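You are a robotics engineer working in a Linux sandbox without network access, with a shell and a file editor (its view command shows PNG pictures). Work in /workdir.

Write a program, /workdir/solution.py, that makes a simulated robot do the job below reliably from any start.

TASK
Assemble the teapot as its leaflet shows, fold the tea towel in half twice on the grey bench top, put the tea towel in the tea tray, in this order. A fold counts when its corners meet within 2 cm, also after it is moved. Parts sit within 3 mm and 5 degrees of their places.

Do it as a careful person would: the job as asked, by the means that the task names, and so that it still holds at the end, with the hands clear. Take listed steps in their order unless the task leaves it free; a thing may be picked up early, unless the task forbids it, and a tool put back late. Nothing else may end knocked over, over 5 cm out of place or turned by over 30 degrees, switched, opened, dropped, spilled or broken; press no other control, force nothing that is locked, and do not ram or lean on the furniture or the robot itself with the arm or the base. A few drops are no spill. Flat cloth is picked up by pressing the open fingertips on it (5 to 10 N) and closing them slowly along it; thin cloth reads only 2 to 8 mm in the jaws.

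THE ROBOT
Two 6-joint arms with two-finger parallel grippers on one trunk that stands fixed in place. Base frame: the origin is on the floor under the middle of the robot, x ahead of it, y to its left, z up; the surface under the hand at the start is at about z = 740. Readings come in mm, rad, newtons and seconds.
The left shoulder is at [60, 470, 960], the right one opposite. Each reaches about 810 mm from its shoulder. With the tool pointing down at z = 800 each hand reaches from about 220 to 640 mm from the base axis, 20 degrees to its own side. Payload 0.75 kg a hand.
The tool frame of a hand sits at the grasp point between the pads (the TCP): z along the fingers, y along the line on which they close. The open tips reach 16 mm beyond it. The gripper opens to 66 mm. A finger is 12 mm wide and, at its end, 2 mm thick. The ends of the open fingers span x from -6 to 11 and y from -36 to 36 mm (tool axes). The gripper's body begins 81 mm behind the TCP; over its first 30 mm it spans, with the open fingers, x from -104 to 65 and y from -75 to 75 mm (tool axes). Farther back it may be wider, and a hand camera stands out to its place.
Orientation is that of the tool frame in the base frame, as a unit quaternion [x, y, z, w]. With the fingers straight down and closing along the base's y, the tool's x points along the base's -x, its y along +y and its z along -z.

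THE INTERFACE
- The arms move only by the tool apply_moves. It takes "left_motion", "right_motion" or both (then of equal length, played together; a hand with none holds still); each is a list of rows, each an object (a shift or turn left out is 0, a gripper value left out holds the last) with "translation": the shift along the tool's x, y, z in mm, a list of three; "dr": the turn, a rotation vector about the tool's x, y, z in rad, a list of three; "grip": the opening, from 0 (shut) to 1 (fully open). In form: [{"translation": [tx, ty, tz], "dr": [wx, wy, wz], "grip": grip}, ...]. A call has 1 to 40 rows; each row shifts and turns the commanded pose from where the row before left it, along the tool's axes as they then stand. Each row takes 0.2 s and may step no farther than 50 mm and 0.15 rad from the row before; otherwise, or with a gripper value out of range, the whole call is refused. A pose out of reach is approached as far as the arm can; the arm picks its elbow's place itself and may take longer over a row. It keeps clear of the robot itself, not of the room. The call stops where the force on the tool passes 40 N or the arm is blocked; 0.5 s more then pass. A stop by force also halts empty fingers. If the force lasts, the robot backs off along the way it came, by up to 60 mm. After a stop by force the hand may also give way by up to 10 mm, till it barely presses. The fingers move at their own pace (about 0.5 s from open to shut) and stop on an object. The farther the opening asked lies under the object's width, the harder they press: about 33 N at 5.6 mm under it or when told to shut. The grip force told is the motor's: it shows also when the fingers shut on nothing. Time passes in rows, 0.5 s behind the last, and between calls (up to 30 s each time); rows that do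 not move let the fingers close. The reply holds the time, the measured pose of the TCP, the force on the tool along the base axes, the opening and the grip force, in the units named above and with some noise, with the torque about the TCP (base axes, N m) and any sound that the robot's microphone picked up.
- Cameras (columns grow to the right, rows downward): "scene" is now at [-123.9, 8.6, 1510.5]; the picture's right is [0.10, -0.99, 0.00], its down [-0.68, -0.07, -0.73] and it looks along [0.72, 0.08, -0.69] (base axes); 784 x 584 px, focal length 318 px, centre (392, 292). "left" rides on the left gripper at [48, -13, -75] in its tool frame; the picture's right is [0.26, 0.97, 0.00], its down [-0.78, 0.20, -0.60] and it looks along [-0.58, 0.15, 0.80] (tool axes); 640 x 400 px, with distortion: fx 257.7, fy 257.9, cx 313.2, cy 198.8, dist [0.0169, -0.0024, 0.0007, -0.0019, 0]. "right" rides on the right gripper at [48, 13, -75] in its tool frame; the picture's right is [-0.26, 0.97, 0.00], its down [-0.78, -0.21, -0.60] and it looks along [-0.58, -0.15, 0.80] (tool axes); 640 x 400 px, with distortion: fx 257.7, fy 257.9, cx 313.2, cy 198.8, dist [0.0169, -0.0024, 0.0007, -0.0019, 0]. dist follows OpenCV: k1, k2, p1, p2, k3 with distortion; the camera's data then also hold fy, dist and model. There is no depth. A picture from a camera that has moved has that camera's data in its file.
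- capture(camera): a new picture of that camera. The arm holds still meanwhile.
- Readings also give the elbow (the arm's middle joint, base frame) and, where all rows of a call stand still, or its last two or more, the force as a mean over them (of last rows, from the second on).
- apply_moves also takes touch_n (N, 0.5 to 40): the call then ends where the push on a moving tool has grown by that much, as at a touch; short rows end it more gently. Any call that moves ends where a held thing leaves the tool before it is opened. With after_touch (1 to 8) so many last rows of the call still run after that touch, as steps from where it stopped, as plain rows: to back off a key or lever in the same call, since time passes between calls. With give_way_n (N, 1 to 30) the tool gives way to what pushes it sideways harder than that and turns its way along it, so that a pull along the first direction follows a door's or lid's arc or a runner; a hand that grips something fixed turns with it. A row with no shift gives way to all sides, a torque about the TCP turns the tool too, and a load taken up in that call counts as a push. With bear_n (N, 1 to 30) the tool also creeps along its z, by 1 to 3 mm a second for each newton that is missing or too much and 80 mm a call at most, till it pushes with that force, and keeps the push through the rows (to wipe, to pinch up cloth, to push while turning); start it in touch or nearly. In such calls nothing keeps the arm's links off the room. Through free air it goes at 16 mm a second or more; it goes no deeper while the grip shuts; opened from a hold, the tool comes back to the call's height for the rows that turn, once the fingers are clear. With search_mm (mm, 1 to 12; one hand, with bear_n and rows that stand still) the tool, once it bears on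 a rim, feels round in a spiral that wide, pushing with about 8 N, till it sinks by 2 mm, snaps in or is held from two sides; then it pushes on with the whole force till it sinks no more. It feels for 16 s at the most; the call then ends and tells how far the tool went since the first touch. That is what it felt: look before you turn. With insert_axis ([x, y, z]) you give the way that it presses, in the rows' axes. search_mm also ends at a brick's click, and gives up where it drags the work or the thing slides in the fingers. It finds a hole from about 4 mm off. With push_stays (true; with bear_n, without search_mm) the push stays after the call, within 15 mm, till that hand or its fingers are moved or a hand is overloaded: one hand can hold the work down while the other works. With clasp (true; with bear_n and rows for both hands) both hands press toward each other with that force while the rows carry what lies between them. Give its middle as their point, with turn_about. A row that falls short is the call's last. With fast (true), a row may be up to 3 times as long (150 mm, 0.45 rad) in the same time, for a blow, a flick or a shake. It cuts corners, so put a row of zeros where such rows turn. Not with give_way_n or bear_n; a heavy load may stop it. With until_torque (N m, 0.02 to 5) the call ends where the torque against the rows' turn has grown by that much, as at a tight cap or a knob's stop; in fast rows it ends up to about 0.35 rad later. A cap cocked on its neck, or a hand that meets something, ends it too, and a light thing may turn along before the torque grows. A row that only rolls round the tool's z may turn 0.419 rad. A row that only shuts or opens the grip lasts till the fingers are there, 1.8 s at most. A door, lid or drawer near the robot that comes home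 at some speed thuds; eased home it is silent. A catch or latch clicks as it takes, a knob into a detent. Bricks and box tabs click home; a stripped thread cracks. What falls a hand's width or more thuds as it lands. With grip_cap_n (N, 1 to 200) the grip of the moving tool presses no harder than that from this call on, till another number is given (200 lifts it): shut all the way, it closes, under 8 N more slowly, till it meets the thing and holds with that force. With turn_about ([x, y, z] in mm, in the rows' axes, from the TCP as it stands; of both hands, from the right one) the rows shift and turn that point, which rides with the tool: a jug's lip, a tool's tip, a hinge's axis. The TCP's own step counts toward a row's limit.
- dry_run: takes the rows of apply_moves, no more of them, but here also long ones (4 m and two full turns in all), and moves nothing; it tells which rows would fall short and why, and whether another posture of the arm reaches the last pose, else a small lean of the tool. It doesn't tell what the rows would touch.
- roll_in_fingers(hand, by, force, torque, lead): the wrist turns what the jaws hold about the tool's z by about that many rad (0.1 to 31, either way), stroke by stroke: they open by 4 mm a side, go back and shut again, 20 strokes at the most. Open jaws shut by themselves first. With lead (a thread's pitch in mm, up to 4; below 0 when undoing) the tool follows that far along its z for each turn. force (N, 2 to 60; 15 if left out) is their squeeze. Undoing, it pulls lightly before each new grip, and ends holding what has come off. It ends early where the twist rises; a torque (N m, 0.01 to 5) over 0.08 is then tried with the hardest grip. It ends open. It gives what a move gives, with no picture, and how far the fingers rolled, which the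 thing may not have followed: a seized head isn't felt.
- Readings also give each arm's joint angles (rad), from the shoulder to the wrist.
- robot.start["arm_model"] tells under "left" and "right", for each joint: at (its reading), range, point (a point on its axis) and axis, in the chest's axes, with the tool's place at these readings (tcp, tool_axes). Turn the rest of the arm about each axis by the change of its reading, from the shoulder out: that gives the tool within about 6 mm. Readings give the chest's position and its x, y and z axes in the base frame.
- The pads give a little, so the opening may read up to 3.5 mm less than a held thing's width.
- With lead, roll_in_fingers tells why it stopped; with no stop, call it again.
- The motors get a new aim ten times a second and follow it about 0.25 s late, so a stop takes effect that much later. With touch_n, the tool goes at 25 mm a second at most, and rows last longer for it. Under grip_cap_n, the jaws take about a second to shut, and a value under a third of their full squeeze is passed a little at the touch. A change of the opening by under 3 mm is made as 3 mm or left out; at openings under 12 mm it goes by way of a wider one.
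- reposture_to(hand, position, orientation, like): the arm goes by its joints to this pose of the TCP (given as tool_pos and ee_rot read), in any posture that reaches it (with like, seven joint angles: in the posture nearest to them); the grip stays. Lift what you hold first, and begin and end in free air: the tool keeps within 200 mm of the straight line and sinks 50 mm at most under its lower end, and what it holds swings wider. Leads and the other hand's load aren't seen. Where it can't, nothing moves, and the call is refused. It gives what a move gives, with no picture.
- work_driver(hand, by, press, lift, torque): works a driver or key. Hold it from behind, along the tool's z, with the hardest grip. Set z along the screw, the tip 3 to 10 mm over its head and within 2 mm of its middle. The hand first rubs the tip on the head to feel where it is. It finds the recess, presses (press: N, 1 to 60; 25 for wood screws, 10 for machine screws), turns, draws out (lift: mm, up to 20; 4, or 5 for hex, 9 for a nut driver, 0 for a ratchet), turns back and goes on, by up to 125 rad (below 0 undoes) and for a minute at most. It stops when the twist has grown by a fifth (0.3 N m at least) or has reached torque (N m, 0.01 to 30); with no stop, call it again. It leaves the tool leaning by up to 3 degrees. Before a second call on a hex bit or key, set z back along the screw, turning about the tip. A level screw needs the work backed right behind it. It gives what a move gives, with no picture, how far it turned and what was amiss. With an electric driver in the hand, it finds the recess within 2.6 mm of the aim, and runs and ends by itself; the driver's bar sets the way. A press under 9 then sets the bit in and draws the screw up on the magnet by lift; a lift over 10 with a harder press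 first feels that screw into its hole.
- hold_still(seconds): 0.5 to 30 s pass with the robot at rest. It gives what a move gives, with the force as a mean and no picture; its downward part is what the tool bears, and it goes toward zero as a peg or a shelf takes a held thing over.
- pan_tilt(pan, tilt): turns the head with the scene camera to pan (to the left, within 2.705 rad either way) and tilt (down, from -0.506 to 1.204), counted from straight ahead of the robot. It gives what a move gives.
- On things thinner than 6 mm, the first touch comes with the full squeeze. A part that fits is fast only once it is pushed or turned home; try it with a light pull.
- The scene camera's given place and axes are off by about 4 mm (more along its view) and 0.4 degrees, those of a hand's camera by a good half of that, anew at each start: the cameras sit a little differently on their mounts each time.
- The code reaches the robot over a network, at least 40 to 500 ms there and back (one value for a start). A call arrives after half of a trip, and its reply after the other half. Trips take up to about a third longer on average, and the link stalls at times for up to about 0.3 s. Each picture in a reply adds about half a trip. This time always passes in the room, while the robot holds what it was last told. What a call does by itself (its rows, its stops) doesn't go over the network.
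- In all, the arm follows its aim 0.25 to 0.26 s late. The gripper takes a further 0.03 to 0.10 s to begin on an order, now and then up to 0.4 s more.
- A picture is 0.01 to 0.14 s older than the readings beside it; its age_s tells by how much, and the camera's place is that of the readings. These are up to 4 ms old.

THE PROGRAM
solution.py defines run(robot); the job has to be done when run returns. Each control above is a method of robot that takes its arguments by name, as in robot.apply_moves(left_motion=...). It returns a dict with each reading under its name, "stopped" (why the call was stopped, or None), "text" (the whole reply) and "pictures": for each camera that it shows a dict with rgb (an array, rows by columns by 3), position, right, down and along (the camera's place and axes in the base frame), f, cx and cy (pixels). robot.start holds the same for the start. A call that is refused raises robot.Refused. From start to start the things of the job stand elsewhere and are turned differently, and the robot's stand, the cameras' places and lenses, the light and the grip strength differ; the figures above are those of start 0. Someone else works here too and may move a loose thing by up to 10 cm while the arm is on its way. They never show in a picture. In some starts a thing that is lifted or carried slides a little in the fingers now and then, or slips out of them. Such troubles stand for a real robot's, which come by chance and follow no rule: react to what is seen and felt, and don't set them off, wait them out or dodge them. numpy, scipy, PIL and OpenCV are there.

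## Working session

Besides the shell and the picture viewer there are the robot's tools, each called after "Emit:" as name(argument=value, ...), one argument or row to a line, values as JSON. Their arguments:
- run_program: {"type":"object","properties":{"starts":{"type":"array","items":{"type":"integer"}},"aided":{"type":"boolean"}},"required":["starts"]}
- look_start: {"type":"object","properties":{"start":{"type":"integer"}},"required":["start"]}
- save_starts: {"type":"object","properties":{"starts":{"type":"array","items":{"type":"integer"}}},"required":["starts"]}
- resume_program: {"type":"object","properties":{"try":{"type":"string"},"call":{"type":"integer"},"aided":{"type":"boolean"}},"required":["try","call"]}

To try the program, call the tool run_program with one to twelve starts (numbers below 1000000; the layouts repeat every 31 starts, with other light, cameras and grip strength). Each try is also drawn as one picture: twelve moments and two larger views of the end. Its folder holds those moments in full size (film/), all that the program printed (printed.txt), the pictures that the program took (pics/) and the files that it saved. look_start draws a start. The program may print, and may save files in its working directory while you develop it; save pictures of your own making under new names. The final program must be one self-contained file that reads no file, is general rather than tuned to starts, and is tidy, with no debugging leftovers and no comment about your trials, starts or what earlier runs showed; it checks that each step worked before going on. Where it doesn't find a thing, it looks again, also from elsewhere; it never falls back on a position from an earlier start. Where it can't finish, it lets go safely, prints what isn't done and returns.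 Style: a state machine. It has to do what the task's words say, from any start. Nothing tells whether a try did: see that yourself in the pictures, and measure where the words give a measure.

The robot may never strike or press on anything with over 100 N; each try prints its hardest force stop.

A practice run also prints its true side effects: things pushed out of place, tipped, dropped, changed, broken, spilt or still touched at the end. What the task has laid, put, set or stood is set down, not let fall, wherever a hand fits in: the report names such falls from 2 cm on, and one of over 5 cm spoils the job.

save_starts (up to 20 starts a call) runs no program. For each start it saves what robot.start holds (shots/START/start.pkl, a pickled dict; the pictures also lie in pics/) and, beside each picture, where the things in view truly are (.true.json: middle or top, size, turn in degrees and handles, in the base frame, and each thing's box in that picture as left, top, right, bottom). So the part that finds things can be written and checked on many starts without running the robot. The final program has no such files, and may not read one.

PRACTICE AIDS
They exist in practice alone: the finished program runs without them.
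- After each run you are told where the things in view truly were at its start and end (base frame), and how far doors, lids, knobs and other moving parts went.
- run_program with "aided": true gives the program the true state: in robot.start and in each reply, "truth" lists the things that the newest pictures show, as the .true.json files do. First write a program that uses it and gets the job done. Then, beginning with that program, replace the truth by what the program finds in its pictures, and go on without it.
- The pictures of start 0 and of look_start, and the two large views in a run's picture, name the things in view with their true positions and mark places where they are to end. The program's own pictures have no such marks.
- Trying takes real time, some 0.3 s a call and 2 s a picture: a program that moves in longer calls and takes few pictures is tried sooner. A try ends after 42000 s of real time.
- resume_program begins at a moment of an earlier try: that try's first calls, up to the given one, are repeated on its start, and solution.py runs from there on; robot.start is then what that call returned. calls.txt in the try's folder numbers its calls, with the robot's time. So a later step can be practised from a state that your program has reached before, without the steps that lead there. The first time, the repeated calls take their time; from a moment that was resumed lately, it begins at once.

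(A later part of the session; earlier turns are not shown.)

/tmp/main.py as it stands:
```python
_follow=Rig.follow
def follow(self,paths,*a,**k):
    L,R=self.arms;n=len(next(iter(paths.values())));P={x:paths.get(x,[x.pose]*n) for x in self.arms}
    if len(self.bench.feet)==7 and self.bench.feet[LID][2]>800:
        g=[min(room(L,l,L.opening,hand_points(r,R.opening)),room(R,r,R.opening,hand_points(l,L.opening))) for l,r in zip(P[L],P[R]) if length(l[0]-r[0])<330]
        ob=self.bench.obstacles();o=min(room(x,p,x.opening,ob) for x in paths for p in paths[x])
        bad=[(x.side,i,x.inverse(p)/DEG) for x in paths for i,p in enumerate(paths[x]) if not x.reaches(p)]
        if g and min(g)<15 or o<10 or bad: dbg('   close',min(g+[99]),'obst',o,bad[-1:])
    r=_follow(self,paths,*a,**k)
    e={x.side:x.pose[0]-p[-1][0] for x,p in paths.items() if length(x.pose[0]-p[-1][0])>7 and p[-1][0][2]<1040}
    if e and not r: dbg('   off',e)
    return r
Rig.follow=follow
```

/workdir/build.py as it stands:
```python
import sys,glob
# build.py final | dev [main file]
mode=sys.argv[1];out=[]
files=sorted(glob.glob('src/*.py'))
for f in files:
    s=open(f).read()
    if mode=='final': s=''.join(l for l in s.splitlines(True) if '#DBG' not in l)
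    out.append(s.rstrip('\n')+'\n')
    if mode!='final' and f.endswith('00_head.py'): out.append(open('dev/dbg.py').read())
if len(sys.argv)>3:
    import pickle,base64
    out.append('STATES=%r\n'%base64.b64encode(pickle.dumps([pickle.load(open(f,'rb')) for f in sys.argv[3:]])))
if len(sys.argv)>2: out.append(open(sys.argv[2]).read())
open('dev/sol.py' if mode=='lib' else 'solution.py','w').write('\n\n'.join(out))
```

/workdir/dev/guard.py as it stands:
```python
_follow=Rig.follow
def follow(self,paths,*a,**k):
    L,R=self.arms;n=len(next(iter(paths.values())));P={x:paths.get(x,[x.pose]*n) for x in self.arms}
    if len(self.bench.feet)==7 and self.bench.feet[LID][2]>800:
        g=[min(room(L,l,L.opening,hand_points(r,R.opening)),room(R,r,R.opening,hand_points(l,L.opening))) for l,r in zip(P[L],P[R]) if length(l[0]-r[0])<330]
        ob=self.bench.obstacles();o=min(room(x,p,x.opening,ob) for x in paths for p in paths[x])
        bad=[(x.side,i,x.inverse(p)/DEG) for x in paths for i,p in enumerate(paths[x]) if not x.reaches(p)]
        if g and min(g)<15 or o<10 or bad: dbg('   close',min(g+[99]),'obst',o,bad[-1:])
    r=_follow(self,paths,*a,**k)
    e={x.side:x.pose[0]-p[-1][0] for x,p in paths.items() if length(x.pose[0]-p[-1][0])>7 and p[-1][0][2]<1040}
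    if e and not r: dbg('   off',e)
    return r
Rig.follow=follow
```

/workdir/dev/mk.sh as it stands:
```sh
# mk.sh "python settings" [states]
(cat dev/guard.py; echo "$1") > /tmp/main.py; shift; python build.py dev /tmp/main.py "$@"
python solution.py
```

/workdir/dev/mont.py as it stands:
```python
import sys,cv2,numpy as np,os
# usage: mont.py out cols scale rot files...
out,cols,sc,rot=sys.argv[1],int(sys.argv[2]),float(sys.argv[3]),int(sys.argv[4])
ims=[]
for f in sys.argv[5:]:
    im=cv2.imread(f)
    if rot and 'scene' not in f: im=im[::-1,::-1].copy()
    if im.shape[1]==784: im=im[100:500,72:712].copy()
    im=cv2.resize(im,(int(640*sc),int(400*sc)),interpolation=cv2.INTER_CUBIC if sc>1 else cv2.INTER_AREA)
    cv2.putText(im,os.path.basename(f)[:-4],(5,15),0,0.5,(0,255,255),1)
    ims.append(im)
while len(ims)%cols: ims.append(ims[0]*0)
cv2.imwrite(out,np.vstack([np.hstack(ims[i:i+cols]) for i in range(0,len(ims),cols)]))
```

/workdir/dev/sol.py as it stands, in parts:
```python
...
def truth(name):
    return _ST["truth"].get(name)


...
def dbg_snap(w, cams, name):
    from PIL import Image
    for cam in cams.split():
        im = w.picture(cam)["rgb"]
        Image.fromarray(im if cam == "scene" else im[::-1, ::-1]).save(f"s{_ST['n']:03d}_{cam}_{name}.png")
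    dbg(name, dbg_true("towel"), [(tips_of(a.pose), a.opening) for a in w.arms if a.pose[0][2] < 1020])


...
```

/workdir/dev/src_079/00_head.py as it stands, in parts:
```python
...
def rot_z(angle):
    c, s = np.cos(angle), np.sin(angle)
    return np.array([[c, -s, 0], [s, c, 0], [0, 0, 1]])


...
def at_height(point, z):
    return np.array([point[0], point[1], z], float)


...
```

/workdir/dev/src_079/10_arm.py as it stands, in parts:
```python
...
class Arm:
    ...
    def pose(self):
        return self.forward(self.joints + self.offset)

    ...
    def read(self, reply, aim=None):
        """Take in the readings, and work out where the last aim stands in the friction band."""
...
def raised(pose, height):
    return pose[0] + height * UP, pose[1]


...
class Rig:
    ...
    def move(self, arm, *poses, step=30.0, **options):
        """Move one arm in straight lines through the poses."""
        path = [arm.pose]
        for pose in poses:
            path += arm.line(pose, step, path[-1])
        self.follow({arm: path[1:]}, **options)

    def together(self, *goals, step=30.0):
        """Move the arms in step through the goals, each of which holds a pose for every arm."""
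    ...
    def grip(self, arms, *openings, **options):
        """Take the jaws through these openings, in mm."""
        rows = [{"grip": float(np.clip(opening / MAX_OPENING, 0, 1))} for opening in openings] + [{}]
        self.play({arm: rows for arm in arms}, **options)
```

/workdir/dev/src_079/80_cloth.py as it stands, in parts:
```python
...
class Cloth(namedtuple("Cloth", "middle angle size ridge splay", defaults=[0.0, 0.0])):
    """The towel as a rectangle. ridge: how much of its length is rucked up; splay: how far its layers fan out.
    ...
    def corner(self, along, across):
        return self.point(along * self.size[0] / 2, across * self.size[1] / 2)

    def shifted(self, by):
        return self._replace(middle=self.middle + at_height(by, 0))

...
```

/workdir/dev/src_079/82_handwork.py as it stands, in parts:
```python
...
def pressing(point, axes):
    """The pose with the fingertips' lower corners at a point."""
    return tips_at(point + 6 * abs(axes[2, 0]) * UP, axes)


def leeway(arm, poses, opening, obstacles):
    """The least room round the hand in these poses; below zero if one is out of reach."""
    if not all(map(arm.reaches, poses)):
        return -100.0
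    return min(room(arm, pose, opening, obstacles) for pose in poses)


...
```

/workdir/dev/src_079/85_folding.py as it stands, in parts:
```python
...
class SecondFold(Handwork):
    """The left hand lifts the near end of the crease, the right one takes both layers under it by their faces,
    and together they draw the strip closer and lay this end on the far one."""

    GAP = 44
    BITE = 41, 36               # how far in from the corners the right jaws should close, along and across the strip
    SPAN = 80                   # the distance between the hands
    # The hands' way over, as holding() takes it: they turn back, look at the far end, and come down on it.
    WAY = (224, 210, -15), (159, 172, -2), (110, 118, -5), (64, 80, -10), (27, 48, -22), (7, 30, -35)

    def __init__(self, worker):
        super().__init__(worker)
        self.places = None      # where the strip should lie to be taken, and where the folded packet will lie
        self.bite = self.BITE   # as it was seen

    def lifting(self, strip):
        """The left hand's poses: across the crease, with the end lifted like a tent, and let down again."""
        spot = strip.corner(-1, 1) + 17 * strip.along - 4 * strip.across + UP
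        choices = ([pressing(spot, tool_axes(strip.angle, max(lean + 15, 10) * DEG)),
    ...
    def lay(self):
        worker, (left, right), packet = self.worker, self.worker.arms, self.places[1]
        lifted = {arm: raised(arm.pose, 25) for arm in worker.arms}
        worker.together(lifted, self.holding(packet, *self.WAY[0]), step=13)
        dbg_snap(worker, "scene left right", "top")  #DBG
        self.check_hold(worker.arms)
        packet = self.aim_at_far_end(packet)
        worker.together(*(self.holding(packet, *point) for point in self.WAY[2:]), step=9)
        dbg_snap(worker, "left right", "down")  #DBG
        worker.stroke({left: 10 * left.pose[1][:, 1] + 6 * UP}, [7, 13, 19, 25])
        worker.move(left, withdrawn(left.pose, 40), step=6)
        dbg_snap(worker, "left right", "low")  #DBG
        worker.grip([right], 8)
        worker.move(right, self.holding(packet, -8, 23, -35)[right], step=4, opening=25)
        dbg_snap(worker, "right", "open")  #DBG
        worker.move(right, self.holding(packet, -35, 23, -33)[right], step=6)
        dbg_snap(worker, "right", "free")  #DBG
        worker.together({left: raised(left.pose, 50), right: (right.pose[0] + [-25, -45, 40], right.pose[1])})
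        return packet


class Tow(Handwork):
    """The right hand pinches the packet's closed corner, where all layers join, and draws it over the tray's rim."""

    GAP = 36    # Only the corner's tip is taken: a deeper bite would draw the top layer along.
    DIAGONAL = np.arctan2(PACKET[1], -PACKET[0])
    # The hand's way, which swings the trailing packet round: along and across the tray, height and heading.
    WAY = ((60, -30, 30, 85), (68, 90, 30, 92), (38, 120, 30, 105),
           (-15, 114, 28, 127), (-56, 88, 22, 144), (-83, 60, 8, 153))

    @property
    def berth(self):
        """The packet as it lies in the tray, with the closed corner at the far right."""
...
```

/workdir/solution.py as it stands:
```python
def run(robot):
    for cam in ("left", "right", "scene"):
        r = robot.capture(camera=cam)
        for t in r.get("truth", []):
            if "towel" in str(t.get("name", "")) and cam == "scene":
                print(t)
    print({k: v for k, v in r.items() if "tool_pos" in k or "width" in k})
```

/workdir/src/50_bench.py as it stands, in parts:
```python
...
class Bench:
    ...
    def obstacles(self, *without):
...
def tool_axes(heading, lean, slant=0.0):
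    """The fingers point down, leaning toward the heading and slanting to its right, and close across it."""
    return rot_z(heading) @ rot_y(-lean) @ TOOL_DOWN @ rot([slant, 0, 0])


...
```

```bash
cd /workdir && cp -r src dev/src_080 && python - <<'E'
p='src/85_folding.py'
s=open(p).read()
s=s.replace('''        worker.together({left: raised(left.pose, 50), right: (right.pose[0] + [-25, -45, 40], right.pose[1])})
        return packet
''','''        worker.together({left: raised(left.pose, 50), right: (right.pose[0] + [-25, -45, 40], right.pose[1])})
        self.smooth(packet)
        return packet

    def smooth(self, packet):
        """Pass the fingertips just over the corners, which lays down one that has stayed standing."""
        arm, axes = self.worker.right, tool_axes(packet.angle + np.pi / 2, 20 * DEG, -15 * DEG)
        poses = [pressing(packet.corner(1, -1) + rot_z(packet.angle) @ point, axes)
                 for point in ((-45, 14, 50), (-45, 14, 11), (10, 10, 11), (10, 10, 50))]
        dbg("smooth", leeway(arm, poses, 0, self.bench.obstacles()))  #DBG
        if leeway(arm, poses, 0, self.bench.obstacles()) > 6:
            self.worker.grip([arm], 0)
            self.worker.move(arm, *poses, step=7)
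            dbg_snap(self.worker, "right", "smoothed")  #DBG
''')
open(p,'w').write(s)
E
sh dev/mk.sh "" && grep -n "def tool_axes" -A8 src/*.py && grep -n "def room" -A25 src/*.py
```

```text
src/50_bench.py:185:def tool_axes(heading, lean, slant=0.0):
src/50_bench.py-186-    """The fingers point down, leaning toward the heading and slanting to its right, and close across it."""
src/50_bench.py-187-    return rot_z(heading) @ rot_y(-lean) @ TOOL_DOWN @ rot([slant, 0, 0])
src/50_bench.py-188-
src/50_bench.py-189-
src/50_bench.py-190-def route(arm, goal, obstacles, load=None, step=30.0):
src/50_bench.py-191-    """A path to the goal that rises only as far as needed. load: points of a held thing, in the tool frame."""
src/50_bench.py-192-    near = cKDTree(obstacles)
src/50_bench.py-193-
src/50_bench.py:176:def room(arm, pose, opening, obstacles):
src/50_bench.py-177-    """The least distance from the hand and forearm to the obstacles."""
src/50_bench.py-178-    points = (obstacles - pose[0]) @ pose[1]
src/50_bench.py-179-    gaps = [length(points - np.clip(points, low, high)).min() for low, high in hand_boxes(opening)]
src/50_bench.py-180-    elbow, wrist = arm.chain(arm.inverse(pose))[:2]
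src/50_bench.py-181-    shares = np.clip((obstacles - elbow) @ (wrist - elbow) / FOREARM ** 2, 0, 1)
src/50_bench.py-182-    return min(*gaps, length(obstacles - elbow - shares[:, None] * (wrist - elbow)).min() - FOREARM_RADIUS)
src/50_bench.py-183-
src/50_bench.py-184-
src/50_bench.py-185-def tool_axes(heading, lean, slant=0.0):
src/50_bench.py-186-    """The fingers point down, leaning toward the heading and slanting to its right, and close across it."""
src/50_bench.py-187-    return rot_z(heading) @ rot_y(-lean) @ TOOL_DOWN @ rot([slant, 0, 0])
src/50_bench.py-188-
src/50_bench.py-189-
src/50_bench.py-190-def route(arm, goal, obstacles, load=None, step=30.0):
src/50_bench.py-191-    """A path to the goal that rises only as far as needed. load: points of a held thing, in the tool frame."""
src/50_bench.py-192-    near = cKDTree(obstacles)
src/50_bench.py-193-
src/50_bench.py-194-    def free(pose):
src/50_bench.py-195-        return (room(arm, pose, arm.opening, obstacles) > 18
src/50_bench.py-196-                and (load is None or near.query(pose[0] + load @ pose[1].T)[0].min() > 15))
src/50_bench.py-197-
src/50_bench.py-198-    line = arm.line(goal, step)
src/50_bench.py-199-    line = [arm.pose] + (arm.sweep(goal, len(line)) if any(map(arm.cramped, line)) else line)
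src/50_bench.py-200-    lifts = np.array([next((lift for lift in range(0, 300, 15) if free(raised(pose, lift))), 300) for pose in line])
src/50_bench.py-201-    lifts = np.minimum(np.maximum.accumulate(lifts), np.maximum.accumulate(lifts[::-1])[::-1])
--
src/85_folding.py:140:    def room_at(self, places):
src/85_folding.py-141-        """The least room that the cloth and the hands have while the fold is made there."""
src/85_folding.py-142-        (left, right), (strip, packet) = self.worker.arms, places
src/85_folding.py-143-        obstacles, footprints = self.bench.obstacles(), self.bench.footprints()
src/85_folding.py-144-        way = [self.holding(packet, *point) for point in self.WAY]
src/85_folding.py-145-        lefts = [*self.lifting(strip.shifted((0, -12))), *(poses[left] for poses in way), withdrawn(way[-1][left], 40)]
src/85_folding.py-146-        way.append(self.holding(packet, -35, 30, -35))
src/85_folding.py-147-        rights = self.scooping(strip.shifted((0, 15))) + [poses[right] for poses in way]
src/85_folding.py-148-        return min(leeway(left, lefts, self.GAP, obstacles) - 8, leeway(right, rights, self.GAP, obstacles),
src/85_folding.py-149-                   *(cloth.clearance(footprints) + 8 for cloth in places))
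src/85_folding.py-150-
src/85_folding.py-151-    def possible_places(self):
src/85_folding.py-152-        """Places for the strip and the packet that touch nothing, the handiest first."""
src/85_folding.py-153-        footprints, pairs = self.bench.footprints(), []
src/85_folding.py-154-        for angle, x, y, near in product(range(-55, 11, 5), (370, 390, 410), range(-100, 121, 10), (350, 330)):
src/85_folding.py-155-            packet = Cloth(at_height((x, y), BENCH + CLOTH), angle * DEG, PACKET)
src/85_folding.py-156-            strip = packet._replace(size=STRIP)
src/85_folding.py-157-            strip = strip.shifted(strip.along * (near - strip.corner(-1, -1)[0]) / strip.along[0])
src/85_folding.py-158-            free = min(strip.clearance(footprints), packet.clearance(footprints), 30)
src/85_folding.py-159-            if free > 5:
src/85_folding.py-160-                pairs.append((abs(angle + 33) / 5 + abs(y) / 20 + abs(x - 400) / 20 - near / 5 - free, strip, packet))
src/85_folding.py-161-        return [pair[1:] for pair in sorted(pairs, key=lambda pair: pair[0])]
src/85_folding.py-162-
src/85_folding.py-163-    def place(self):
src/85_folding.py-164-        """Where the strip should lie. A place once chosen is kept for as long as it leaves room."""
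src/85_folding.py-165-        if self.places is None or self.room_at(self.places) < 7:
```

Emit:
run_program(
  starts=[1001,1008],
  aided=true,
)

```text
start 1001: the program ran to its end; ended at 966 s after 503 calls; force stops 0; side effects: none; picture: runs/085_start1001/film.png
truly, at the start (base frame, mm): teapot warmer base middle [526.0, 275.0, 746.0], turned -172.0 degrees; candle dish middle [643.0, -465.0, 746.0], turned -85.0 degrees; tealight middle [607.0, -210.0, 748.0], turned 31.0 degrees; warmer ring middle [685.0, 412.0, 762.0], turned 33.0 degrees; enamel teapot middle [358.0, 295.0, 786.0], turned -101.0 degrees; tea strainer middle [504.0, 442.0, 773.0], turned -16.0 degrees; teapot lid middle [631.0, -320.0, 756.0], turned 115.0 degrees; tea towel middle [413.0, -59.0, 741.0], its own corners [[260.0, -260.0, 741.0], [541.0, -269.0, 741.0], [559.0, 133.0, 741.0], [278.0, 142.0, 744.0]], 100% lying open; grey bench top top [600.0, -50.0, 740.0], turned -90.0 degrees; tray top [384.0, -427.0, 746.0], turned -96.0 degrees; tea tray middle [384.0, -427.0, 749.0], turned -96.0 degrees
truly, at the end (base frame, mm): teapot warmer base middle [526.0, 275.0, 746.0], turned -172.0 degrees; warmer ring middle [526.0, 274.0, 768.0], turned -47.0 degrees; enamel teapot middle [526.0, 275.0, 831.0], turned -179.0 degrees; tea strainer middle [526.0, 275.0, 855.0], turned -36.0 degrees; teapot lid middle [526.0, 276.0, 897.0], turned -168.0 degrees; tea towel middle [389.0, -437.0, 750.0], its own corners [[295.0, -364.0, 749.0], [299.0, -364.0, 747.0], [308.0, -361.0, 752.0], [300.0, -358.0, 749.0]], 27% lying open; grey bench top top [600.0, -50.0, 740.0], turned -90.0 degrees; tray top [384.0, -427.0, 746.0], turned -96.0 degrees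; tea tray middle [384.0, -427.0, 749.0], turned -96.0 degrees
All done.

start 1008: the program ran to its end; ended at 1087 s after 525 calls; force stops 0; side effects: none; picture: runs/085_start1008/film.png
truly, at the start (base frame, mm): teapot warmer base middle [522.0, 301.0, 746.0], turned -57.0 degrees; candle dish middle [621.0, -113.0, 746.0], turned -37.0 degrees; tealight middle [668.0, -352.0, 748.0], turned 43.0 degrees; warmer ring middle [605.0, 514.0, 762.0], turned -173.0 degrees; enamel teapot middle [309.0, 396.0, 786.0], turned -87.0 degrees; tea strainer middle [479.0, 461.0, 773.0], turned 159.0 degrees; teapot lid middle [595.0, -461.0, 756.0], turned 149.0 degrees; tea towel middle [391.0, -21.0, 741.0], its own corners [[244.0, -226.0, 741.0], [525.0, -227.0, 741.0], [531.0, 175.0, 741.0], [250.0, 176.0, 743.0]], 100% lying open; grey bench top top [550.0, 0.0, 740.0], turned -90.0 degrees; tray top [334.0, -352.0, 746.0], turned -98.0 degrees; tea tray middle [334.0, -352.0, 749.0], turned -98.0 degrees
truly, at the end (base frame, mm): teapot warmer base middle [522.0, 301.0, 746.0], turned -57.0 degrees; warmer ring middle [521.0, 302.0, 768.0], turned 163.0 degrees; enamel teapot middle [522.0, 302.0, 831.0], turned 172.0 degrees; tea strainer middle [523.0, 302.0, 855.0], turned 145.0 degrees; teapot lid middle [523.0, 301.0, 897.0], turned -145.0 degrees; tea towel middle [330.0, -359.0, 750.0], its own corners [[239.0, -288.0, 749.0], [242.0, -288.0, 747.0], [242.0, -284.0, 752.0], [237.0, -284.0, 751.0]], 28% lying open; grey bench top top [550.0, 0.0, 740.0], turned -90.0 degrees; tray top [334.0, -352.0, 746.0], turned -98.0 degrees
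All done.
```

```bash
cd /workdir && ls runs | tail -4 && ls runs/085_start1001 | head -80 && grep -n -E "smooth|free|low |open |down |bite" runs/085_start1001/log.txt runs/085_start1008/log.txt | cut -c1-260
```

```text
083_start1001
084_start1001
085_start1001
085_start1008
calls.txt
film
film.png
log.txt
pics
printed.txt
s358_scene_see.png
s376_left_pinched.png
s377_right_pinched.png
s381_left_hanging.png
s382_right_hanging.png
s385_left_laid.png
s386_right_laid.png
s392_scene_see.png
s407_scene_see.png
s423_right_tent.png
s426_right_under.png
s430_left_scooped.png
s431_right_scooped.png
s433_scene_top.png
s434_left_top.png
s435_right_top.png
s437_right_near.png
s440_left_down.png
s441_right_down.png
s444_left_low.png
s445_right_low.png
s448_right_open.png
s450_right_free.png
s454_right_smoothed.png
s458_scene_see.png
s473_scene_see.png
s487_right_pinched.png
s489_right_lifted.png
s491_scene_towing.png
s492_right_towing.png
s494_right_towed.png
s497_right_loose.png
s501_scene_see.png
solution.py
state104.pkl
state123.pkl
state153.pkl
state177.pkl
state201.pkl
state230.pkl
state256.pkl
state278.pkl
state308.pkl
state330.pkl
state354.pkl
state358.pkl
state388.pkl
state392.pkl
state403.pkl
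state407.pkl
state431.pkl
state454.pkl
state458.pkl
state469.pkl
state473.pkl
state497.pkl
state501.pkl
views.pkl
runs/085_start1001/log.txt:197:[358 675] see TRUE [[261, -261, 742], [542, -268, 741], [550, 134, 741], [274, 134, 743]] top 744.0 sides [276 395 281 402] open 1.0 d01 281 d23 276 d03 395 d12 402 d02 489 d13 483 {} []
runs/085_start1001/log.txt:207:[374 709] shut [2.5, 2.3] TRUE [[285, -267, 741], [523, -269, 741], [534, 133, 741], [295, 136, 743]] top 759.0 sides [402 239 403 238] open 0.9 d01 238 d23 239 d03 403 d12 402 d02 471 d13 465 {}
runs/085_start1001/log.txt:208:[377 711] pinched TRUE [[285, -268, 742], [520, -268, 741], [527, 134, 741], [293, 135, 744]] top 783.0 sides [402 234 403 235] open 0.89 d01 235 d23 234 d03 403 d12 402 d02 469 d13 463 {} [(array([413.6, 122.5, 768.1]), 2.3), (a
runs/085_start1001/log.txt:215:[382 715] hanging TRUE [[392, -270, 787], [399, -265, 785], [427, 136, 787], [402, 130, 783]] top 925.0 sides [103 421   8 401] open 0.12 d01 9 d23 26 d03 400 d12 402 d02 408 d13 395 {} [(array([413.4, 122.2, 908.9]), 2.3), (arra
runs/085_start1001/log.txt:216:[386 726] laid TRUE [[420, -289, 743], [418, -283, 741], [285, 98, 741], [280, 89, 746]] top 769.0 sides [399 118 403 120] open 0.5 d01 7 d23 11 d03 403 d12 404 d02 410 d13 397 {} [(array([395.9, 121.3, 753.8]), 2.5), (array([ 52
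runs/085_start1001/log.txt:222:[392 740] see TRUE [[420, -289, 743], [418, -283, 741], [284, 97, 741], [279, 89, 746]] top 756.0 sides [397 139 403 137] open 0.54 d01 7 d23 11 d03 403 d12 403 d02 409 d13 397 {} []
runs/085_start1001/log.txt:237:[407 778] see TRUE [[668, -310, 743], [663, -305, 741], [355, -50, 741], [355, -59, 746]] top 756.0 sides [396 139 401 139] open 0.54 d01 7 d23 10 d03 401 d12 400 d02 407 d13 394 {} []
runs/085_start1001/log.txt:243:[419 801] shut [2.3] TRUE [[666, -310, 743], [661, -305, 741], [359, -39, 741], [360, -47, 746]] top 758.0 sides [394 119 403 139] open 0.53 d01 7 d23 9 d03 404 d12 402 d02 410 d13 396 {}
runs/085_start1001/log.txt:244:[423 813] tent TRUE [[662, -300, 743], [657, -296, 741], [346, -41, 741], [347, -48, 742]] top 827.0 sides [391 132 408 138] open 0.5 d01 7 d23 7 d03 403 d12 402 d02 409 d13 397 {} [(array([424.4,  13.3, 812.5]), 2.3), (array([34
runs/085_start1001/log.txt:246:[425 820] bite [41.3 37.4 15.7]
runs/085_start1001/log.txt:247:[426 820] under TRUE [[662, -300, 743], [657, -296, 741], [346, -42, 742], [347, -51, 746]] top 827.0 sides [390 134 401 139] open 0.5 d01 7 d23 10 d03 402 d12 402 d02 408 d13 395 {} [(array([424.4,  13.3, 812.6]), 2.3), (array([
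runs/085_start1001/log.txt:248:[429 827] shut [2.5] TRUE [[653, -299, 743], [652, -295, 741], [353, -39, 763], [356, -48, 766]] top 790.0 sides [383 121 397 138] open 0.52 d01 5 d23 10 d03 390 d12 394 d02 397 d13 386 {}
runs/085_start1001/log.txt:249:[431 827] scooped TRUE [[653, -299, 743], [652, -295, 741], [353, -39, 763], [356, -48, 766]] top 790.0 sides [383 121 397 138] open 0.52 d01 5 d23 10 d03 390 d12 394 d02 397 d13 386 {} [(array([438. ,  36.1, 773. ]), 2.3), (arra
runs/085_start1001/log.txt:253:[435 833] top TRUE [[428, -100, 743], [426, -96, 741], [238, 50, 958], [244, 45, 951]] top 970.0 sides [337 134 308 138] open 0.34 d01 5 d23 10 d03 313 d12 322 d02 324 d13 312 {} [(array([308.1, 140.6, 956.8]), 2.3), (array([255.
runs/085_start1001/log.txt:255:[437 836] near TRUE [[427, -100, 743], [425, -96, 741], [283, 10, 921], [290, 3, 917]] top 933.0 sides [185 141 217 138] open 0.28 d01 5 d23 11 d03 244 d12 253 d02 254 d13 243 {} [(array([357.1,  98.4, 920.2]), 2.3), (array([306.
runs/085_start1001/log.txt:258:[441 844] down TRUE [[427, -100, 743], [425, -96, 741], [414, -84, 789], [416, -88, 780]] top 790.0 sides [182 142 201 138] open 0.27 d01 5 d23 10 d03 40 d12 51 d02 50 d13 41 {} [(array([468.9,  14.5, 777.2]), 2.3), (array([422.6
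runs/085_start1001/log.txt:259:[445 848] low TRUE [[427, -100, 743], [425, -96, 741], [415, -86, 789], [417, -89, 779]] top 791.0 sides [182 142 200 138] open 0.27 d01 5 d23 11 d03 39 d12 50 d02 50 d13 39 {} [(array([487.8,  47.6, 801.3]), 25.3), (array([423.4
runs/085_start1001/log.txt:260:[448 852] open TRUE [[427, -100, 743], [425, -96, 741], [417, -97, 761], [422, -97, 756]] top 772.0 sides [200 142 200 128] open 0.28 d01 5 d23 7 d03 14 d12 22 d02 21 d13 15 {} [(array([487.9,  47.6, 801.3]), 25.3), (array([436.4
runs/085_start1001/log.txt:261:[450 855] free TRUE [[427, -100, 743], [425, -96, 741], [418, -100, 745], [420, -101, 743]] top 772.0 sides [201 142 196 134] open 0.28 d01 5 d23 3 d03 7 d12 9 d02 9 d13 7 {} [(array([487.9,  47.6, 801.3]), 25.3), (array([457.7, 
runs/085_start1001/log.txt:262:[451 857] smooth 143.15
runs/085_start1001/log.txt:263:[454 866] smoothed TRUE [[427, -100, 743], [425, -96, 741], [418, -100, 745], [420, -101, 743]] top 772.0 sides [201 142 196 134] open 0.28 d01 5 d23 3 d03 7 d12 9 d02 9 d13 7 {} [(array([489.2,  46.9, 853.7]), 25.3), (array([440
runs/085_start1001/log.txt:268:[458 873] see TRUE [[427, -100, 743], [425, -96, 741], [418, -100, 745], [420, -101, 743]] top 772.0 sides [201 142 196 134] open 0.28 d01 5 d23 3 d03 7 d12 9 d02 9 d13 7 {} []
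runs/085_start1001/log.txt:280:[473 915] see TRUE [[421, -61, 743], [421, -65, 741], [429, -66, 745], [428, -64, 743]] top 769.0 sides [196 136 199 142] open 0.28 d01 4 d23 3 d03 8 d12 9 d02 10 d13 7 {} []
runs/085_start1001/log.txt:286:[486 937] shut [3.2] TRUE [[420, -60, 743], [420, -64, 741], [428, -65, 745], [427, -62, 743]] top 763.0 sides [197 136 193 119] open 0.27 d01 4 d23 4 d03 7 d12 9 d02 10 d13 8 {}
runs/085_start1001/log.txt:287:[487 937] pinched TRUE [[420, -60, 743], [420, -64, 741], [428, -65, 745], [427, -62, 743]] top 763.0 sides [197 136 193 119] open 0.27 d01 4 d23 4 d03 7 d12 9 d02 10 d13 8 {} [(array([ 349.9, -253.8,  742.2]), 3.2)]
runs/085_start1001/log.txt:288:[489 939] lifted TRUE [[420, -61, 743], [420, -65, 741], [428, -66, 745], [427, -63, 743]] top 785.0 sides [190 136 182 131] open 0.26 d01 4 d23 4 d03 7 d12 9 d02 10 d13 8 {} [(array([ 348. , -252.4,  774.1]), 3.0)]
runs/085_start1001/log.txt:289:[492 946] towing TRUE [[358, -306, 771], [360, -309, 767], [367, -316, 771], [366, -308, 771]] top 788.0 sides [181 131 181 130] open 0.25 d01 5 d23 8 d03 8 d12 11 d02 13 d13 7 {} [(array([ 307.4, -508. ,  777.2]), 3.0)]
runs/085_start1001/log.txt:290:[494 952] towed TRUE [[295, -364, 749], [299, -364, 747], [308, -361, 752], [300, -358, 749]] top 772.0 sides [197 139 184 128] open 0.26 d01 4 d23 9 d03 8 d12 11 d02 14 d13 6 {} [(array([ 457.3, -499. ,  754.7]), 3.0)]
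runs/085_start1001/log.txt:291:[497 957] loose TRUE [[295, -364, 749], [299, -364, 747], [308, -361, 752], [300, -358, 749]] top 770.0 sides [198 139 199 132] open 0.27 d01 4 d23 9 d03 8 d12 11 d02 14 d13 6 {} [(array([ 464.8, -500.7,  810.8]), 23.9)]
runs/085_start1001/log.txt:296:[501 964] see TRUE [[295, -364, 749], [299, -364, 747], [308, -361, 752], [300, -358, 749]] top 770.0 sides [198 139 199 132] open 0.27 d01 4 d23 9 d03 8 d12 11 d02 14 d13 6 {} []
runs/085_start1008/log.txt:183:[353 709] see TRUE [[248, -229, 742], [528, -227, 741], [533, 173, 741], [252, 174, 743]] top 743.0 sides [400 281 403 280] open 1.0 d01 280 d23 281 d03 403 d12 400 d02 493 d13 487 {} []
runs/085_start1008/log.txt:193:[368 742] shut [2.4, 1.8] TRUE [[270, -230, 741], [508, -227, 741], [512, 175, 741], [275, 174, 744]] top 758.0 sides [402 237 404 238] open 0.91 d01 238 d23 237 d03 404 d12 402 d02 472 d13 464 {}
runs/085_start1008/log.txt:194:[371 744] pinched TRUE [[274, -231, 742], [505, -228, 741], [508, 175, 741], [275, 172, 744]] top 786.0 sides [403 233 403 231] open 0.87 d01 231 d23 233 d03 403 d12 403 d02 469 d13 461 {} [(array([392.8, 160.1, 769.8]), 2.4), (a
runs/085_start1008/log.txt:201:[376 749] hanging TRUE [[385, -231, 785], [390, -225, 783], [408, 177, 784], [388, 170, 781]] top 923.0 sides [104 423   0 408] open 0.12 d01 8 d23 21 d03 401 d12 402 d02 409 d13 395 {} [(array([390.9, 161.1, 907.1]), 2.4), (arra
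runs/085_start1008/log.txt:202:[380 760] laid TRUE [[372, -209, 743], [372, -203, 741], [282, 190, 741], [277, 182, 746]] top 767.0 sides [396 117 402 120] open 0.51 d01 6 d23 11 d03 402 d12 403 d02 409 d13 397 {} [(array([394.6, 198.7, 752.8]), 2.4), (array([
runs/085_start1008/log.txt:208:[386 775] see TRUE [[371, -209, 743], [371, -203, 741], [280, 189, 741], [275, 182, 746]] top 756.0 sides [395 139 402 138] open 0.53 d01 6 d23 10 d03 403 d12 402 d02 408 d13 397 {} []
runs/085_start1008/log.txt:223:[399 814] see TRUE [[646, -285, 743], [642, -280, 741], [355, -47, 741], [357, -56, 746]] top 761.0 sides [378 134 375 138] open 0.51 d01 7 d23 10 d03 369 d12 370 d02 376 d13 363 {} []
runs/085_start1008/log.txt:236:[417 855] see TRUE [[677, -287, 743], [673, -282, 741], [362, -60, 741], [365, -69, 746]] top 763.0 sides [391 134 388 139] open 0.52 d01 7 d23 11 d03 381 d12 382 d02 388 d13 375 {} []
runs/085_start1008/log.txt:242:[429 880] shut [2.2] TRUE [[677, -287, 743], [673, -282, 741], [356, -39, 741], [358, -45, 746]] top 758.0 sides [385 114 405 139] open 0.52 d01 7 d23 8 d03 400 d12 399 d02 406 d13 394 {}
runs/085_start1008/log.txt:244:[437 901] tent TRUE [[676, -283, 743], [671, -278, 741], [345, -43, 741], [347, -49, 743]] top 827.0 sides [390 132 408 139] open 0.5 d01 7 d23 7 d03 404 d12 402 d02 409 d13 397 {} [(array([416.5,  15.2, 812.6]), 2.2), (array([33
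runs/085_start1008/log.txt:246:[439 909] bite [38.2 31.  15.8]
runs/085_start1008/log.txt:247:[440 909] under TRUE [[676, -283, 743], [671, -278, 741], [347, -45, 742], [348, -52, 748]] top 827.0 sides [390 131 401 139] open 0.5 d01 7 d23 9 d03 401 d12 399 d02 406 d13 394 {} [(array([416.5,  15.2, 812.6]), 2.2), (array([3
runs/085_start1008/log.txt:248:[443 916] shut [2.3] TRUE [[668, -282, 743], [665, -278, 741], [354, -41, 766], [356, -46, 766]] top 792.0 sides [376 122 396 139] open 0.51 d01 5 d23 5 d03 392 d12 392 d02 396 d13 387 {}
runs/085_start1008/log.txt:249:[445 916] scooped TRUE [[668, -282, 743], [665, -278, 741], [354, -41, 766], [356, -46, 766]] top 792.0 sides [376 122 396 139] open 0.51 d01 5 d23 5 d03 392 d12 392 d02 396 d13 387 {} [(array([435.5,  36.3, 776.5]), 2.2), (array
runs/085_start1008/log.txt:252:[449 922] top TRUE [[441, -113, 743], [439, -109, 741], [234, 36, 952], [237, 32, 948]] top 970.0 sides [349 133 313 138] open 0.35 d01 5 d23 6 d03 324 d12 328 d02 330 d13 322 {} [(array([293.2, 125.9, 956.9]), 2.2), (array([246.
runs/085_start1008/log.txt:254:[451 927] near TRUE [[441, -113, 743], [438, -109, 741], [285, 1, 923], [289, -4, 920]] top 931.0 sides [189 142 222 138] open 0.3 d01 5 d23 7 d03 258 d12 262 d02 264 d13 255 {} [(array([346.8,  89.6, 918.3]), 2.2), (array([302.5
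runs/085_start1008/log.txt:257:[455 934] down TRUE [[441, -114, 743], [439, -109, 741], [433, -99, 785], [435, -101, 779]] top 790.0 sides [180 141 196 138] open 0.27 d01 6 d23 7 d03 39 d12 46 d02 45 d13 39 {} [(array([480. ,  -4.4, 774.7]), 2.3), (array([437.
runs/085_start1008/log.txt:258:[459 940] low TRUE [[441, -114, 743], [439, -109, 741], [433, -99, 785], [435, -101, 779]] top 789.0 sides [180 141 197 139] open 0.27 d01 6 d23 7 d03 39 d12 46 d02 45 d13 39 {} [(array([492.7,  28.1, 796.2]), 24.5), (array([437.
runs/085_start1008/log.txt:259:[462 944] open TRUE [[441, -114, 743], [439, -109, 741], [438, -113, 762], [442, -110, 760]] top 771.0 sides [207 141 197 127] open 0.28 d01 6 d23 5 d03 17 d12 21 d02 19 d13 19 {} [(array([492.7,  28.1, 796.2]), 24.5), (array([44
runs/085_start1008/log.txt:260:[464 947] free TRUE [[441, -114, 743], [439, -109, 741], [437, -117, 746], [439, -117, 744]] top 762.0 sides [206 141 197 133] open 0.29 d01 6 d23 3 d03 4 d12 10 d02 6 d13 9 {} [(array([492.7,  28.1, 796.2]), 24.5), (array([472.6
runs/085_start1008/log.txt:261:[465 949] smooth 74.88
runs/085_start1008/log.txt:262:[468 958] smoothed TRUE [[441, -114, 743], [439, -109, 741], [437, -117, 746], [439, -117, 744]] top 762.0 sides [206 141 197 133] open 0.29 d01 6 d23 3 d03 4 d12 10 d02 6 d13 9 {} [(array([492.8,  28.4, 843.9]), 24.5), (array([ 
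runs/085_start1008/log.txt:267:[472 966] see TRUE [[441, -114, 743], [439, -109, 741], [437, -117, 746], [439, -117, 744]] top 762.0 sides [206 141 197 133] open 0.29 d01 6 d23 3 d03 4 d12 10 d02 6 d13 9 {} []
runs/085_start1008/log.txt:278:[484 1006] see TRUE [[420, -5, 742], [418, -10, 741], [425, -7, 746], [424, -5, 744]] top 761.0 sides [135 204 141 197] open 0.28 d01 5 d23 3 d03 4 d12 9 d02 7 d13 8 {} []
runs/085_start1008/log.txt:289:[496 1033] see TRUE [[382, 14, 743], [382, 9, 741], [387, 15, 746], [386, 16, 744]] top 761.0 sides [196 136 204 141] open 0.28 d01 5 d23 2 d03 5 d12 9 d02 6 d13 9 {} []
runs/085_start1008/log.txt:295:[508 1056] shut [4.0] TRUE [[382, 16, 742], [382, 11, 741], [386, 14, 746], [386, 18, 744]] top 774.0 sides [187 138 183 121] open 0.26 d01 5 d23 4 d03 5 d12 7 d02 6 d13 9 {}
runs/085_start1008/log.txt:296:[509 1056] pinched TRUE [[382, 16, 742], [382, 11, 741], [386, 14, 746], [386, 18, 744]] top 774.0 sides [187 138 183 121] open 0.26 d01 5 d23 4 d03 5 d12 7 d02 6 d13 9 {} [(array([ 315.3, -179. ,  742. ]), 4.0)]
runs/085_start1008/log.txt:297:[511 1058] lifted TRUE [[382, 15, 743], [382, 10, 741], [387, 11, 746], [386, 17, 744]] top 781.0 sides [196 137 165 145] open 0.27 d01 5 d23 6 d03 5 d12 7 d02 7 d13 9 {} [(array([ 313.2, -176.3,  772.1]), 2.0)]
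runs/085_start1008/log.txt:298:[514 1065] towing TRUE [[303, -238, 769], [305, -240, 766], [308, -239, 772], [306, -235, 773]] top 786.0 sides [195 129 172 138] open 0.27 d01 4 d23 5 d03 6 d12 7 d02 6 d13 9 {} [(array([ 251.6, -431.9,  778.2]), 2.0)]
runs/085_start1008/log.txt:299:[516 1072] towed TRUE [[240, -288, 749], [244, -288, 747], [244, -284, 752], [239, -283, 751]] top 766.0 sides [201 137 168 145] open 0.27 d01 4 d23 5 d03 5 d12 6 d02 6 d13 8 {} [(array([ 399.3, -422.9,  755.7]), 2.0)]
runs/085_start1008/log.txt:300:[519 1077] loose TRUE [[239, -288, 749], [242, -288, 747], [242, -284, 752], [237, -284, 751]] top 766.0 sides [200 137 198 135] open 0.28 d01 4 d23 5 d03 5 d12 6 d02 6 d13 8 {} [(array([ 408.2, -426.8,  815. ]), 23.0)]
runs/085_start1008/log.txt:305:[523 1084] see TRUE [[239, -288, 749], [242, -288, 747], [242, -284, 752], [237, -284, 751]] top 766.0 sides [200 137 198 135] open 0.28 d01 4 d23 5 d03 5 d12 6 d02 6 d13 8 {} []
```

```bash
cd /workdir && sh dev/mk.sh '
def trial(self):
    t = truth("towel"); dbg(t)
    dbg_snap(self.worker, "scene right", "before")
    p = Cloth(at_height((0, 0), BENCH + CLOTH), -42 * DEG, PACKET)
    p = p.shifted(np.array([430., -112, 741]) - p.corner(1, -1))
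    self.second_fold.smooth(p)
    dbg_snap(self.worker, "scene", "after")
    raise KeyboardInterrupt
Job.trial = trial
BEGIN = "trial"
' runs/085_start1001/state454.pkl
```

```text
(no output)
```

Emit:
resume_program(
  try="080_start1001",
  call=442,
  aided=true,
)

```text
start 1001: the program ran to its end; ended at 902 s after 6 calls; force stops 0; side effects: none; picture: runs/086_start1001/film.png
truly, at the start (base frame, mm): teapot warmer base middle [526.0, 275.0, 746.0], turned -172.0 degrees; candle dish middle [643.0, -465.0, 746.0], turned -85.0 degrees; tealight middle [607.0, -210.0, 748.0], turned 31.0 degrees; warmer ring middle [685.0, 412.0, 762.0], turned 33.0 degrees; enamel teapot middle [358.0, 295.0, 786.0], turned -101.0 degrees; tea strainer middle [504.0, 442.0, 773.0], turned -16.0 degrees; teapot lid middle [631.0, -320.0, 756.0], turned 115.0 degrees; tea towel middle [413.0, -59.0, 741.0], its own corners [[260.0, -260.0, 741.0], [541.0, -269.0, 741.0], [559.0, 133.0, 741.0], [278.0, 142.0, 744.0]], 100% lying open; grey bench top top [600.0, -50.0, 740.0], turned -90.0 degrees; tray top [384.0, -427.0, 746.0], turned -96.0 degrees; tea tray middle [384.0, -427.0, 749.0], turned -96.0 degrees
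truly, at the end (base frame, mm): teapot warmer base middle [526.0, 275.0, 746.0], turned -172.0 degrees; warmer ring middle [527.0, 276.0, 768.0], turned -42.0 degrees; enamel teapot middle [526.0, 276.0, 831.0], turned 180.0 degrees; tea strainer middle [526.0, 276.0, 855.0], turned -35.0 degrees; teapot lid middle [526.0, 275.0, 897.0], turned -169.0 degrees; tea towel middle [405.0, 3.0, 745.0], its own corners [[430.0, -112.0, 743.0], [426.0, -107.0, 741.0], [426.0, -111.0, 755.0], [427.0, -113.0, 744.0]], 29% lying open; grey bench top top [600.0, -50.0, 740.0], turned -90.0 degrees; tray top [384.0, -427.0, 746.0], turned -96.0 degrees; teapot leaflet middle [770.0, 92.0, 873.0], turned -90.0 degrees; tea tray middle [384.0, -427.0, 749.0], turned -96.0 degrees
```

```bash
cd /workdir && cut -c1-400 runs/086_start1001/log.txt; python dev/mont.py dev/t2.png 2 1 0 runs/086_start1001/s*right*.png
```

```text
[0 892] STATE trial
[0 892] {'name': 'tea towel', 'centre': [405.0, 3.0, 745.0], 'corners': [[386.0, 121.0, 746.0], [284.0, 23.0, 757.0], [429.0, -113.0, 744.0], [528.0, -27.0, 754.0]], 'top_z': 764.0, 'own_corners': [[430.0, -112.0, 743.0], [426.0, -107.0, 741.0], [421.0, -102.0, 764.0], [429.0, -113.0, 744.0]], 'lies_open': 0.28}
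[2 892] before TRUE [[430, -112, 743], [426, -107, 741], [421, -102, 764], [429, -113, 744]] top 764.0 sides [205 141 199 131] open 0.28 d01 7 d23 24 d03 2 d12 24 d02 25 d13 7 {} [(array([491.8,  32.1, 852.1]), 24.6), (array([ 435.7, -134. ,  804.1]), 24.6)]
[2 892] smooth 132.94
[5 902] smoothed TRUE [[430, -112, 743], [426, -107, 741], [426, -111, 755], [427, -113, 744]] top 762.0 sides [204 141 197 133] open 0.29 d01 7 d23 11 d03 3 d12 15 d02 13 d13 7 {} [(array([491.8,  32.1, 852.1]), 24.6), (array([ 441.2, -113.1,  789.2]), 0.0)]
[6 902] after TRUE [[430, -112, 743], [426, -107, 741], [426, -111, 755], [427, -113, 744]] top 762.0 sides [204 141 197 133] open 0.29 d01 7 d23 11 d03 3 d12 15 d02 13 d13 7 {} [(array([491.8,  32.1, 852.1]), 24.6), (array([ 441.2, -113.1,  789.2]), 0.0)]
```

View /workdir/dev/t2.png

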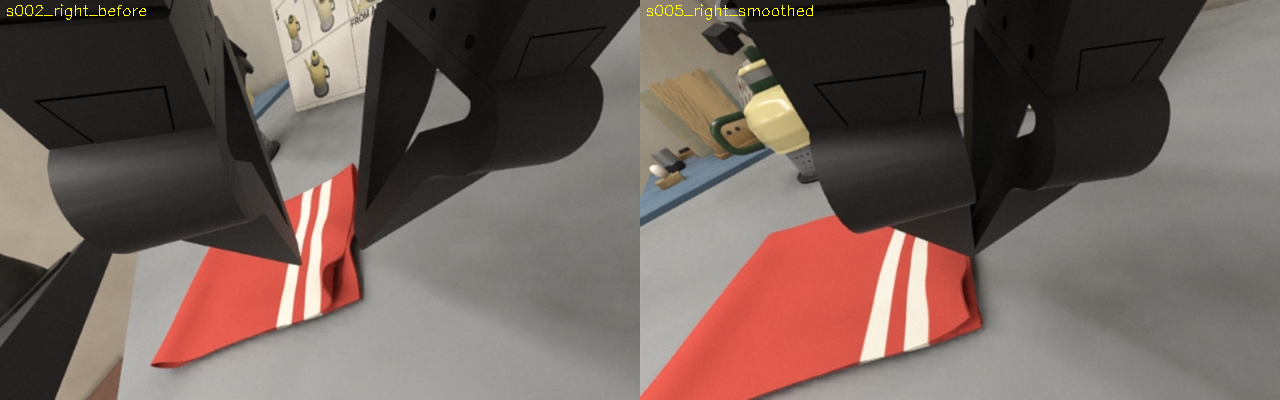

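```bash
cd /workdir && sed -i 's/for point in ((-45, 14, 50), (-45, 14, 11), (10, 10, 11), (10, 10, 50))\]/for point in self.STROKE]/; s/^    def __init__(self, worker):\n        super/XX/' src/85_folding.py && python - <<'E'
p='/workdir/src/85_folding.py'
s=open(p).read()
s=s.replace('''(27, 48, -22), (7, 30, -35)
''','''(27, 48, -22), (7, 30, -35)
    STROKE = (-45, 32, 50), (-45, 32, 12), (-8, 8, 8), (6, -2, 8), (6, -2, 50)      # over the corners, from behind
''')
open(p,'w').write(s)
E
cat > /tmp/tr.txt <<'E'
def trial(self):
    t = truth("towel"); dbg(t)
    p = Cloth(at_height((0, 0), BENCH + CLOTH), -42 * DEG, PACKET)
    p = p.shifted(np.array([430., -112, 741]) - p.corner(1, -1))
    self.second_fold.smooth(p)
    dbg_snap(self.worker, "scene", "after")
    raise KeyboardInterrupt
Job.trial = trial
BEGIN = "trial"
E
sh dev/mk.sh "$(cat /tmp/tr.txt)" runs/085_start1001/state454.pkl
```

```text
(no output)
```

Emit:
resume_program(
  try="080_start1001",
  call=442,
  aided=true,
)

```text
start 1001: the program ran to its end; ended at 902 s after 4 calls; force stops 0; side effects: none; picture: runs/087_start1001/film.png
truly, at the start (base frame, mm): teapot warmer base middle [526.0, 275.0, 746.0], turned -172.0 degrees; candle dish middle [643.0, -465.0, 746.0], turned -85.0 degrees; tealight middle [607.0, -210.0, 748.0], turned 31.0 degrees; warmer ring middle [685.0, 412.0, 762.0], turned 33.0 degrees; enamel teapot middle [358.0, 295.0, 786.0], turned -101.0 degrees; tea strainer middle [504.0, 442.0, 773.0], turned -16.0 degrees; teapot lid middle [631.0, -320.0, 756.0], turned 115.0 degrees; tea towel middle [413.0, -59.0, 741.0], its own corners [[260.0, -260.0, 741.0], [541.0, -269.0, 741.0], [559.0, 133.0, 741.0], [278.0, 142.0, 744.0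]], 100% lying open; grey bench top top [600.0, -50.0, 740.0], turned -90.0 degrees; tray top [384.0, -427.0, 746.0], turned -96.0 degrees; tea tray middle [384.0, -427.0, 749.0], turned -96.0 degrees
truly, at the end (base frame, mm): teapot warmer base middle [526.0, 275.0, 746.0], turned -172.0 degrees; warmer ring middle [527.0, 276.0, 768.0], turned -42.0 degrees; enamel teapot middle [526.0, 276.0, 831.0], turned 180.0 degrees; tea strainer middle [526.0, 276.0, 855.0], turned -35.0 degrees; teapot lid middle [526.0, 275.0, 897.0], turned -169.0 degrees; tea towel middle [405.0, 3.0, 745.0], its own corners [[430.0, -112.0, 743.0], [426.0, -107.0, 741.0], [426.0, -112.0, 754.0], [428.0, -113.0, 744.0]], 29% lying open; grey bench top top [600.0, -50.0, 740.0], turned -90.0 degrees; tray top [384.0, -427.0, 746.0], turned -96.0 degrees; teapot leaflet middle [770.0, 92.0, 873.0], turned -90.0 degrees; tea tray middle [384.0, -427.0, 749.0], turned -96.0 degrees
```

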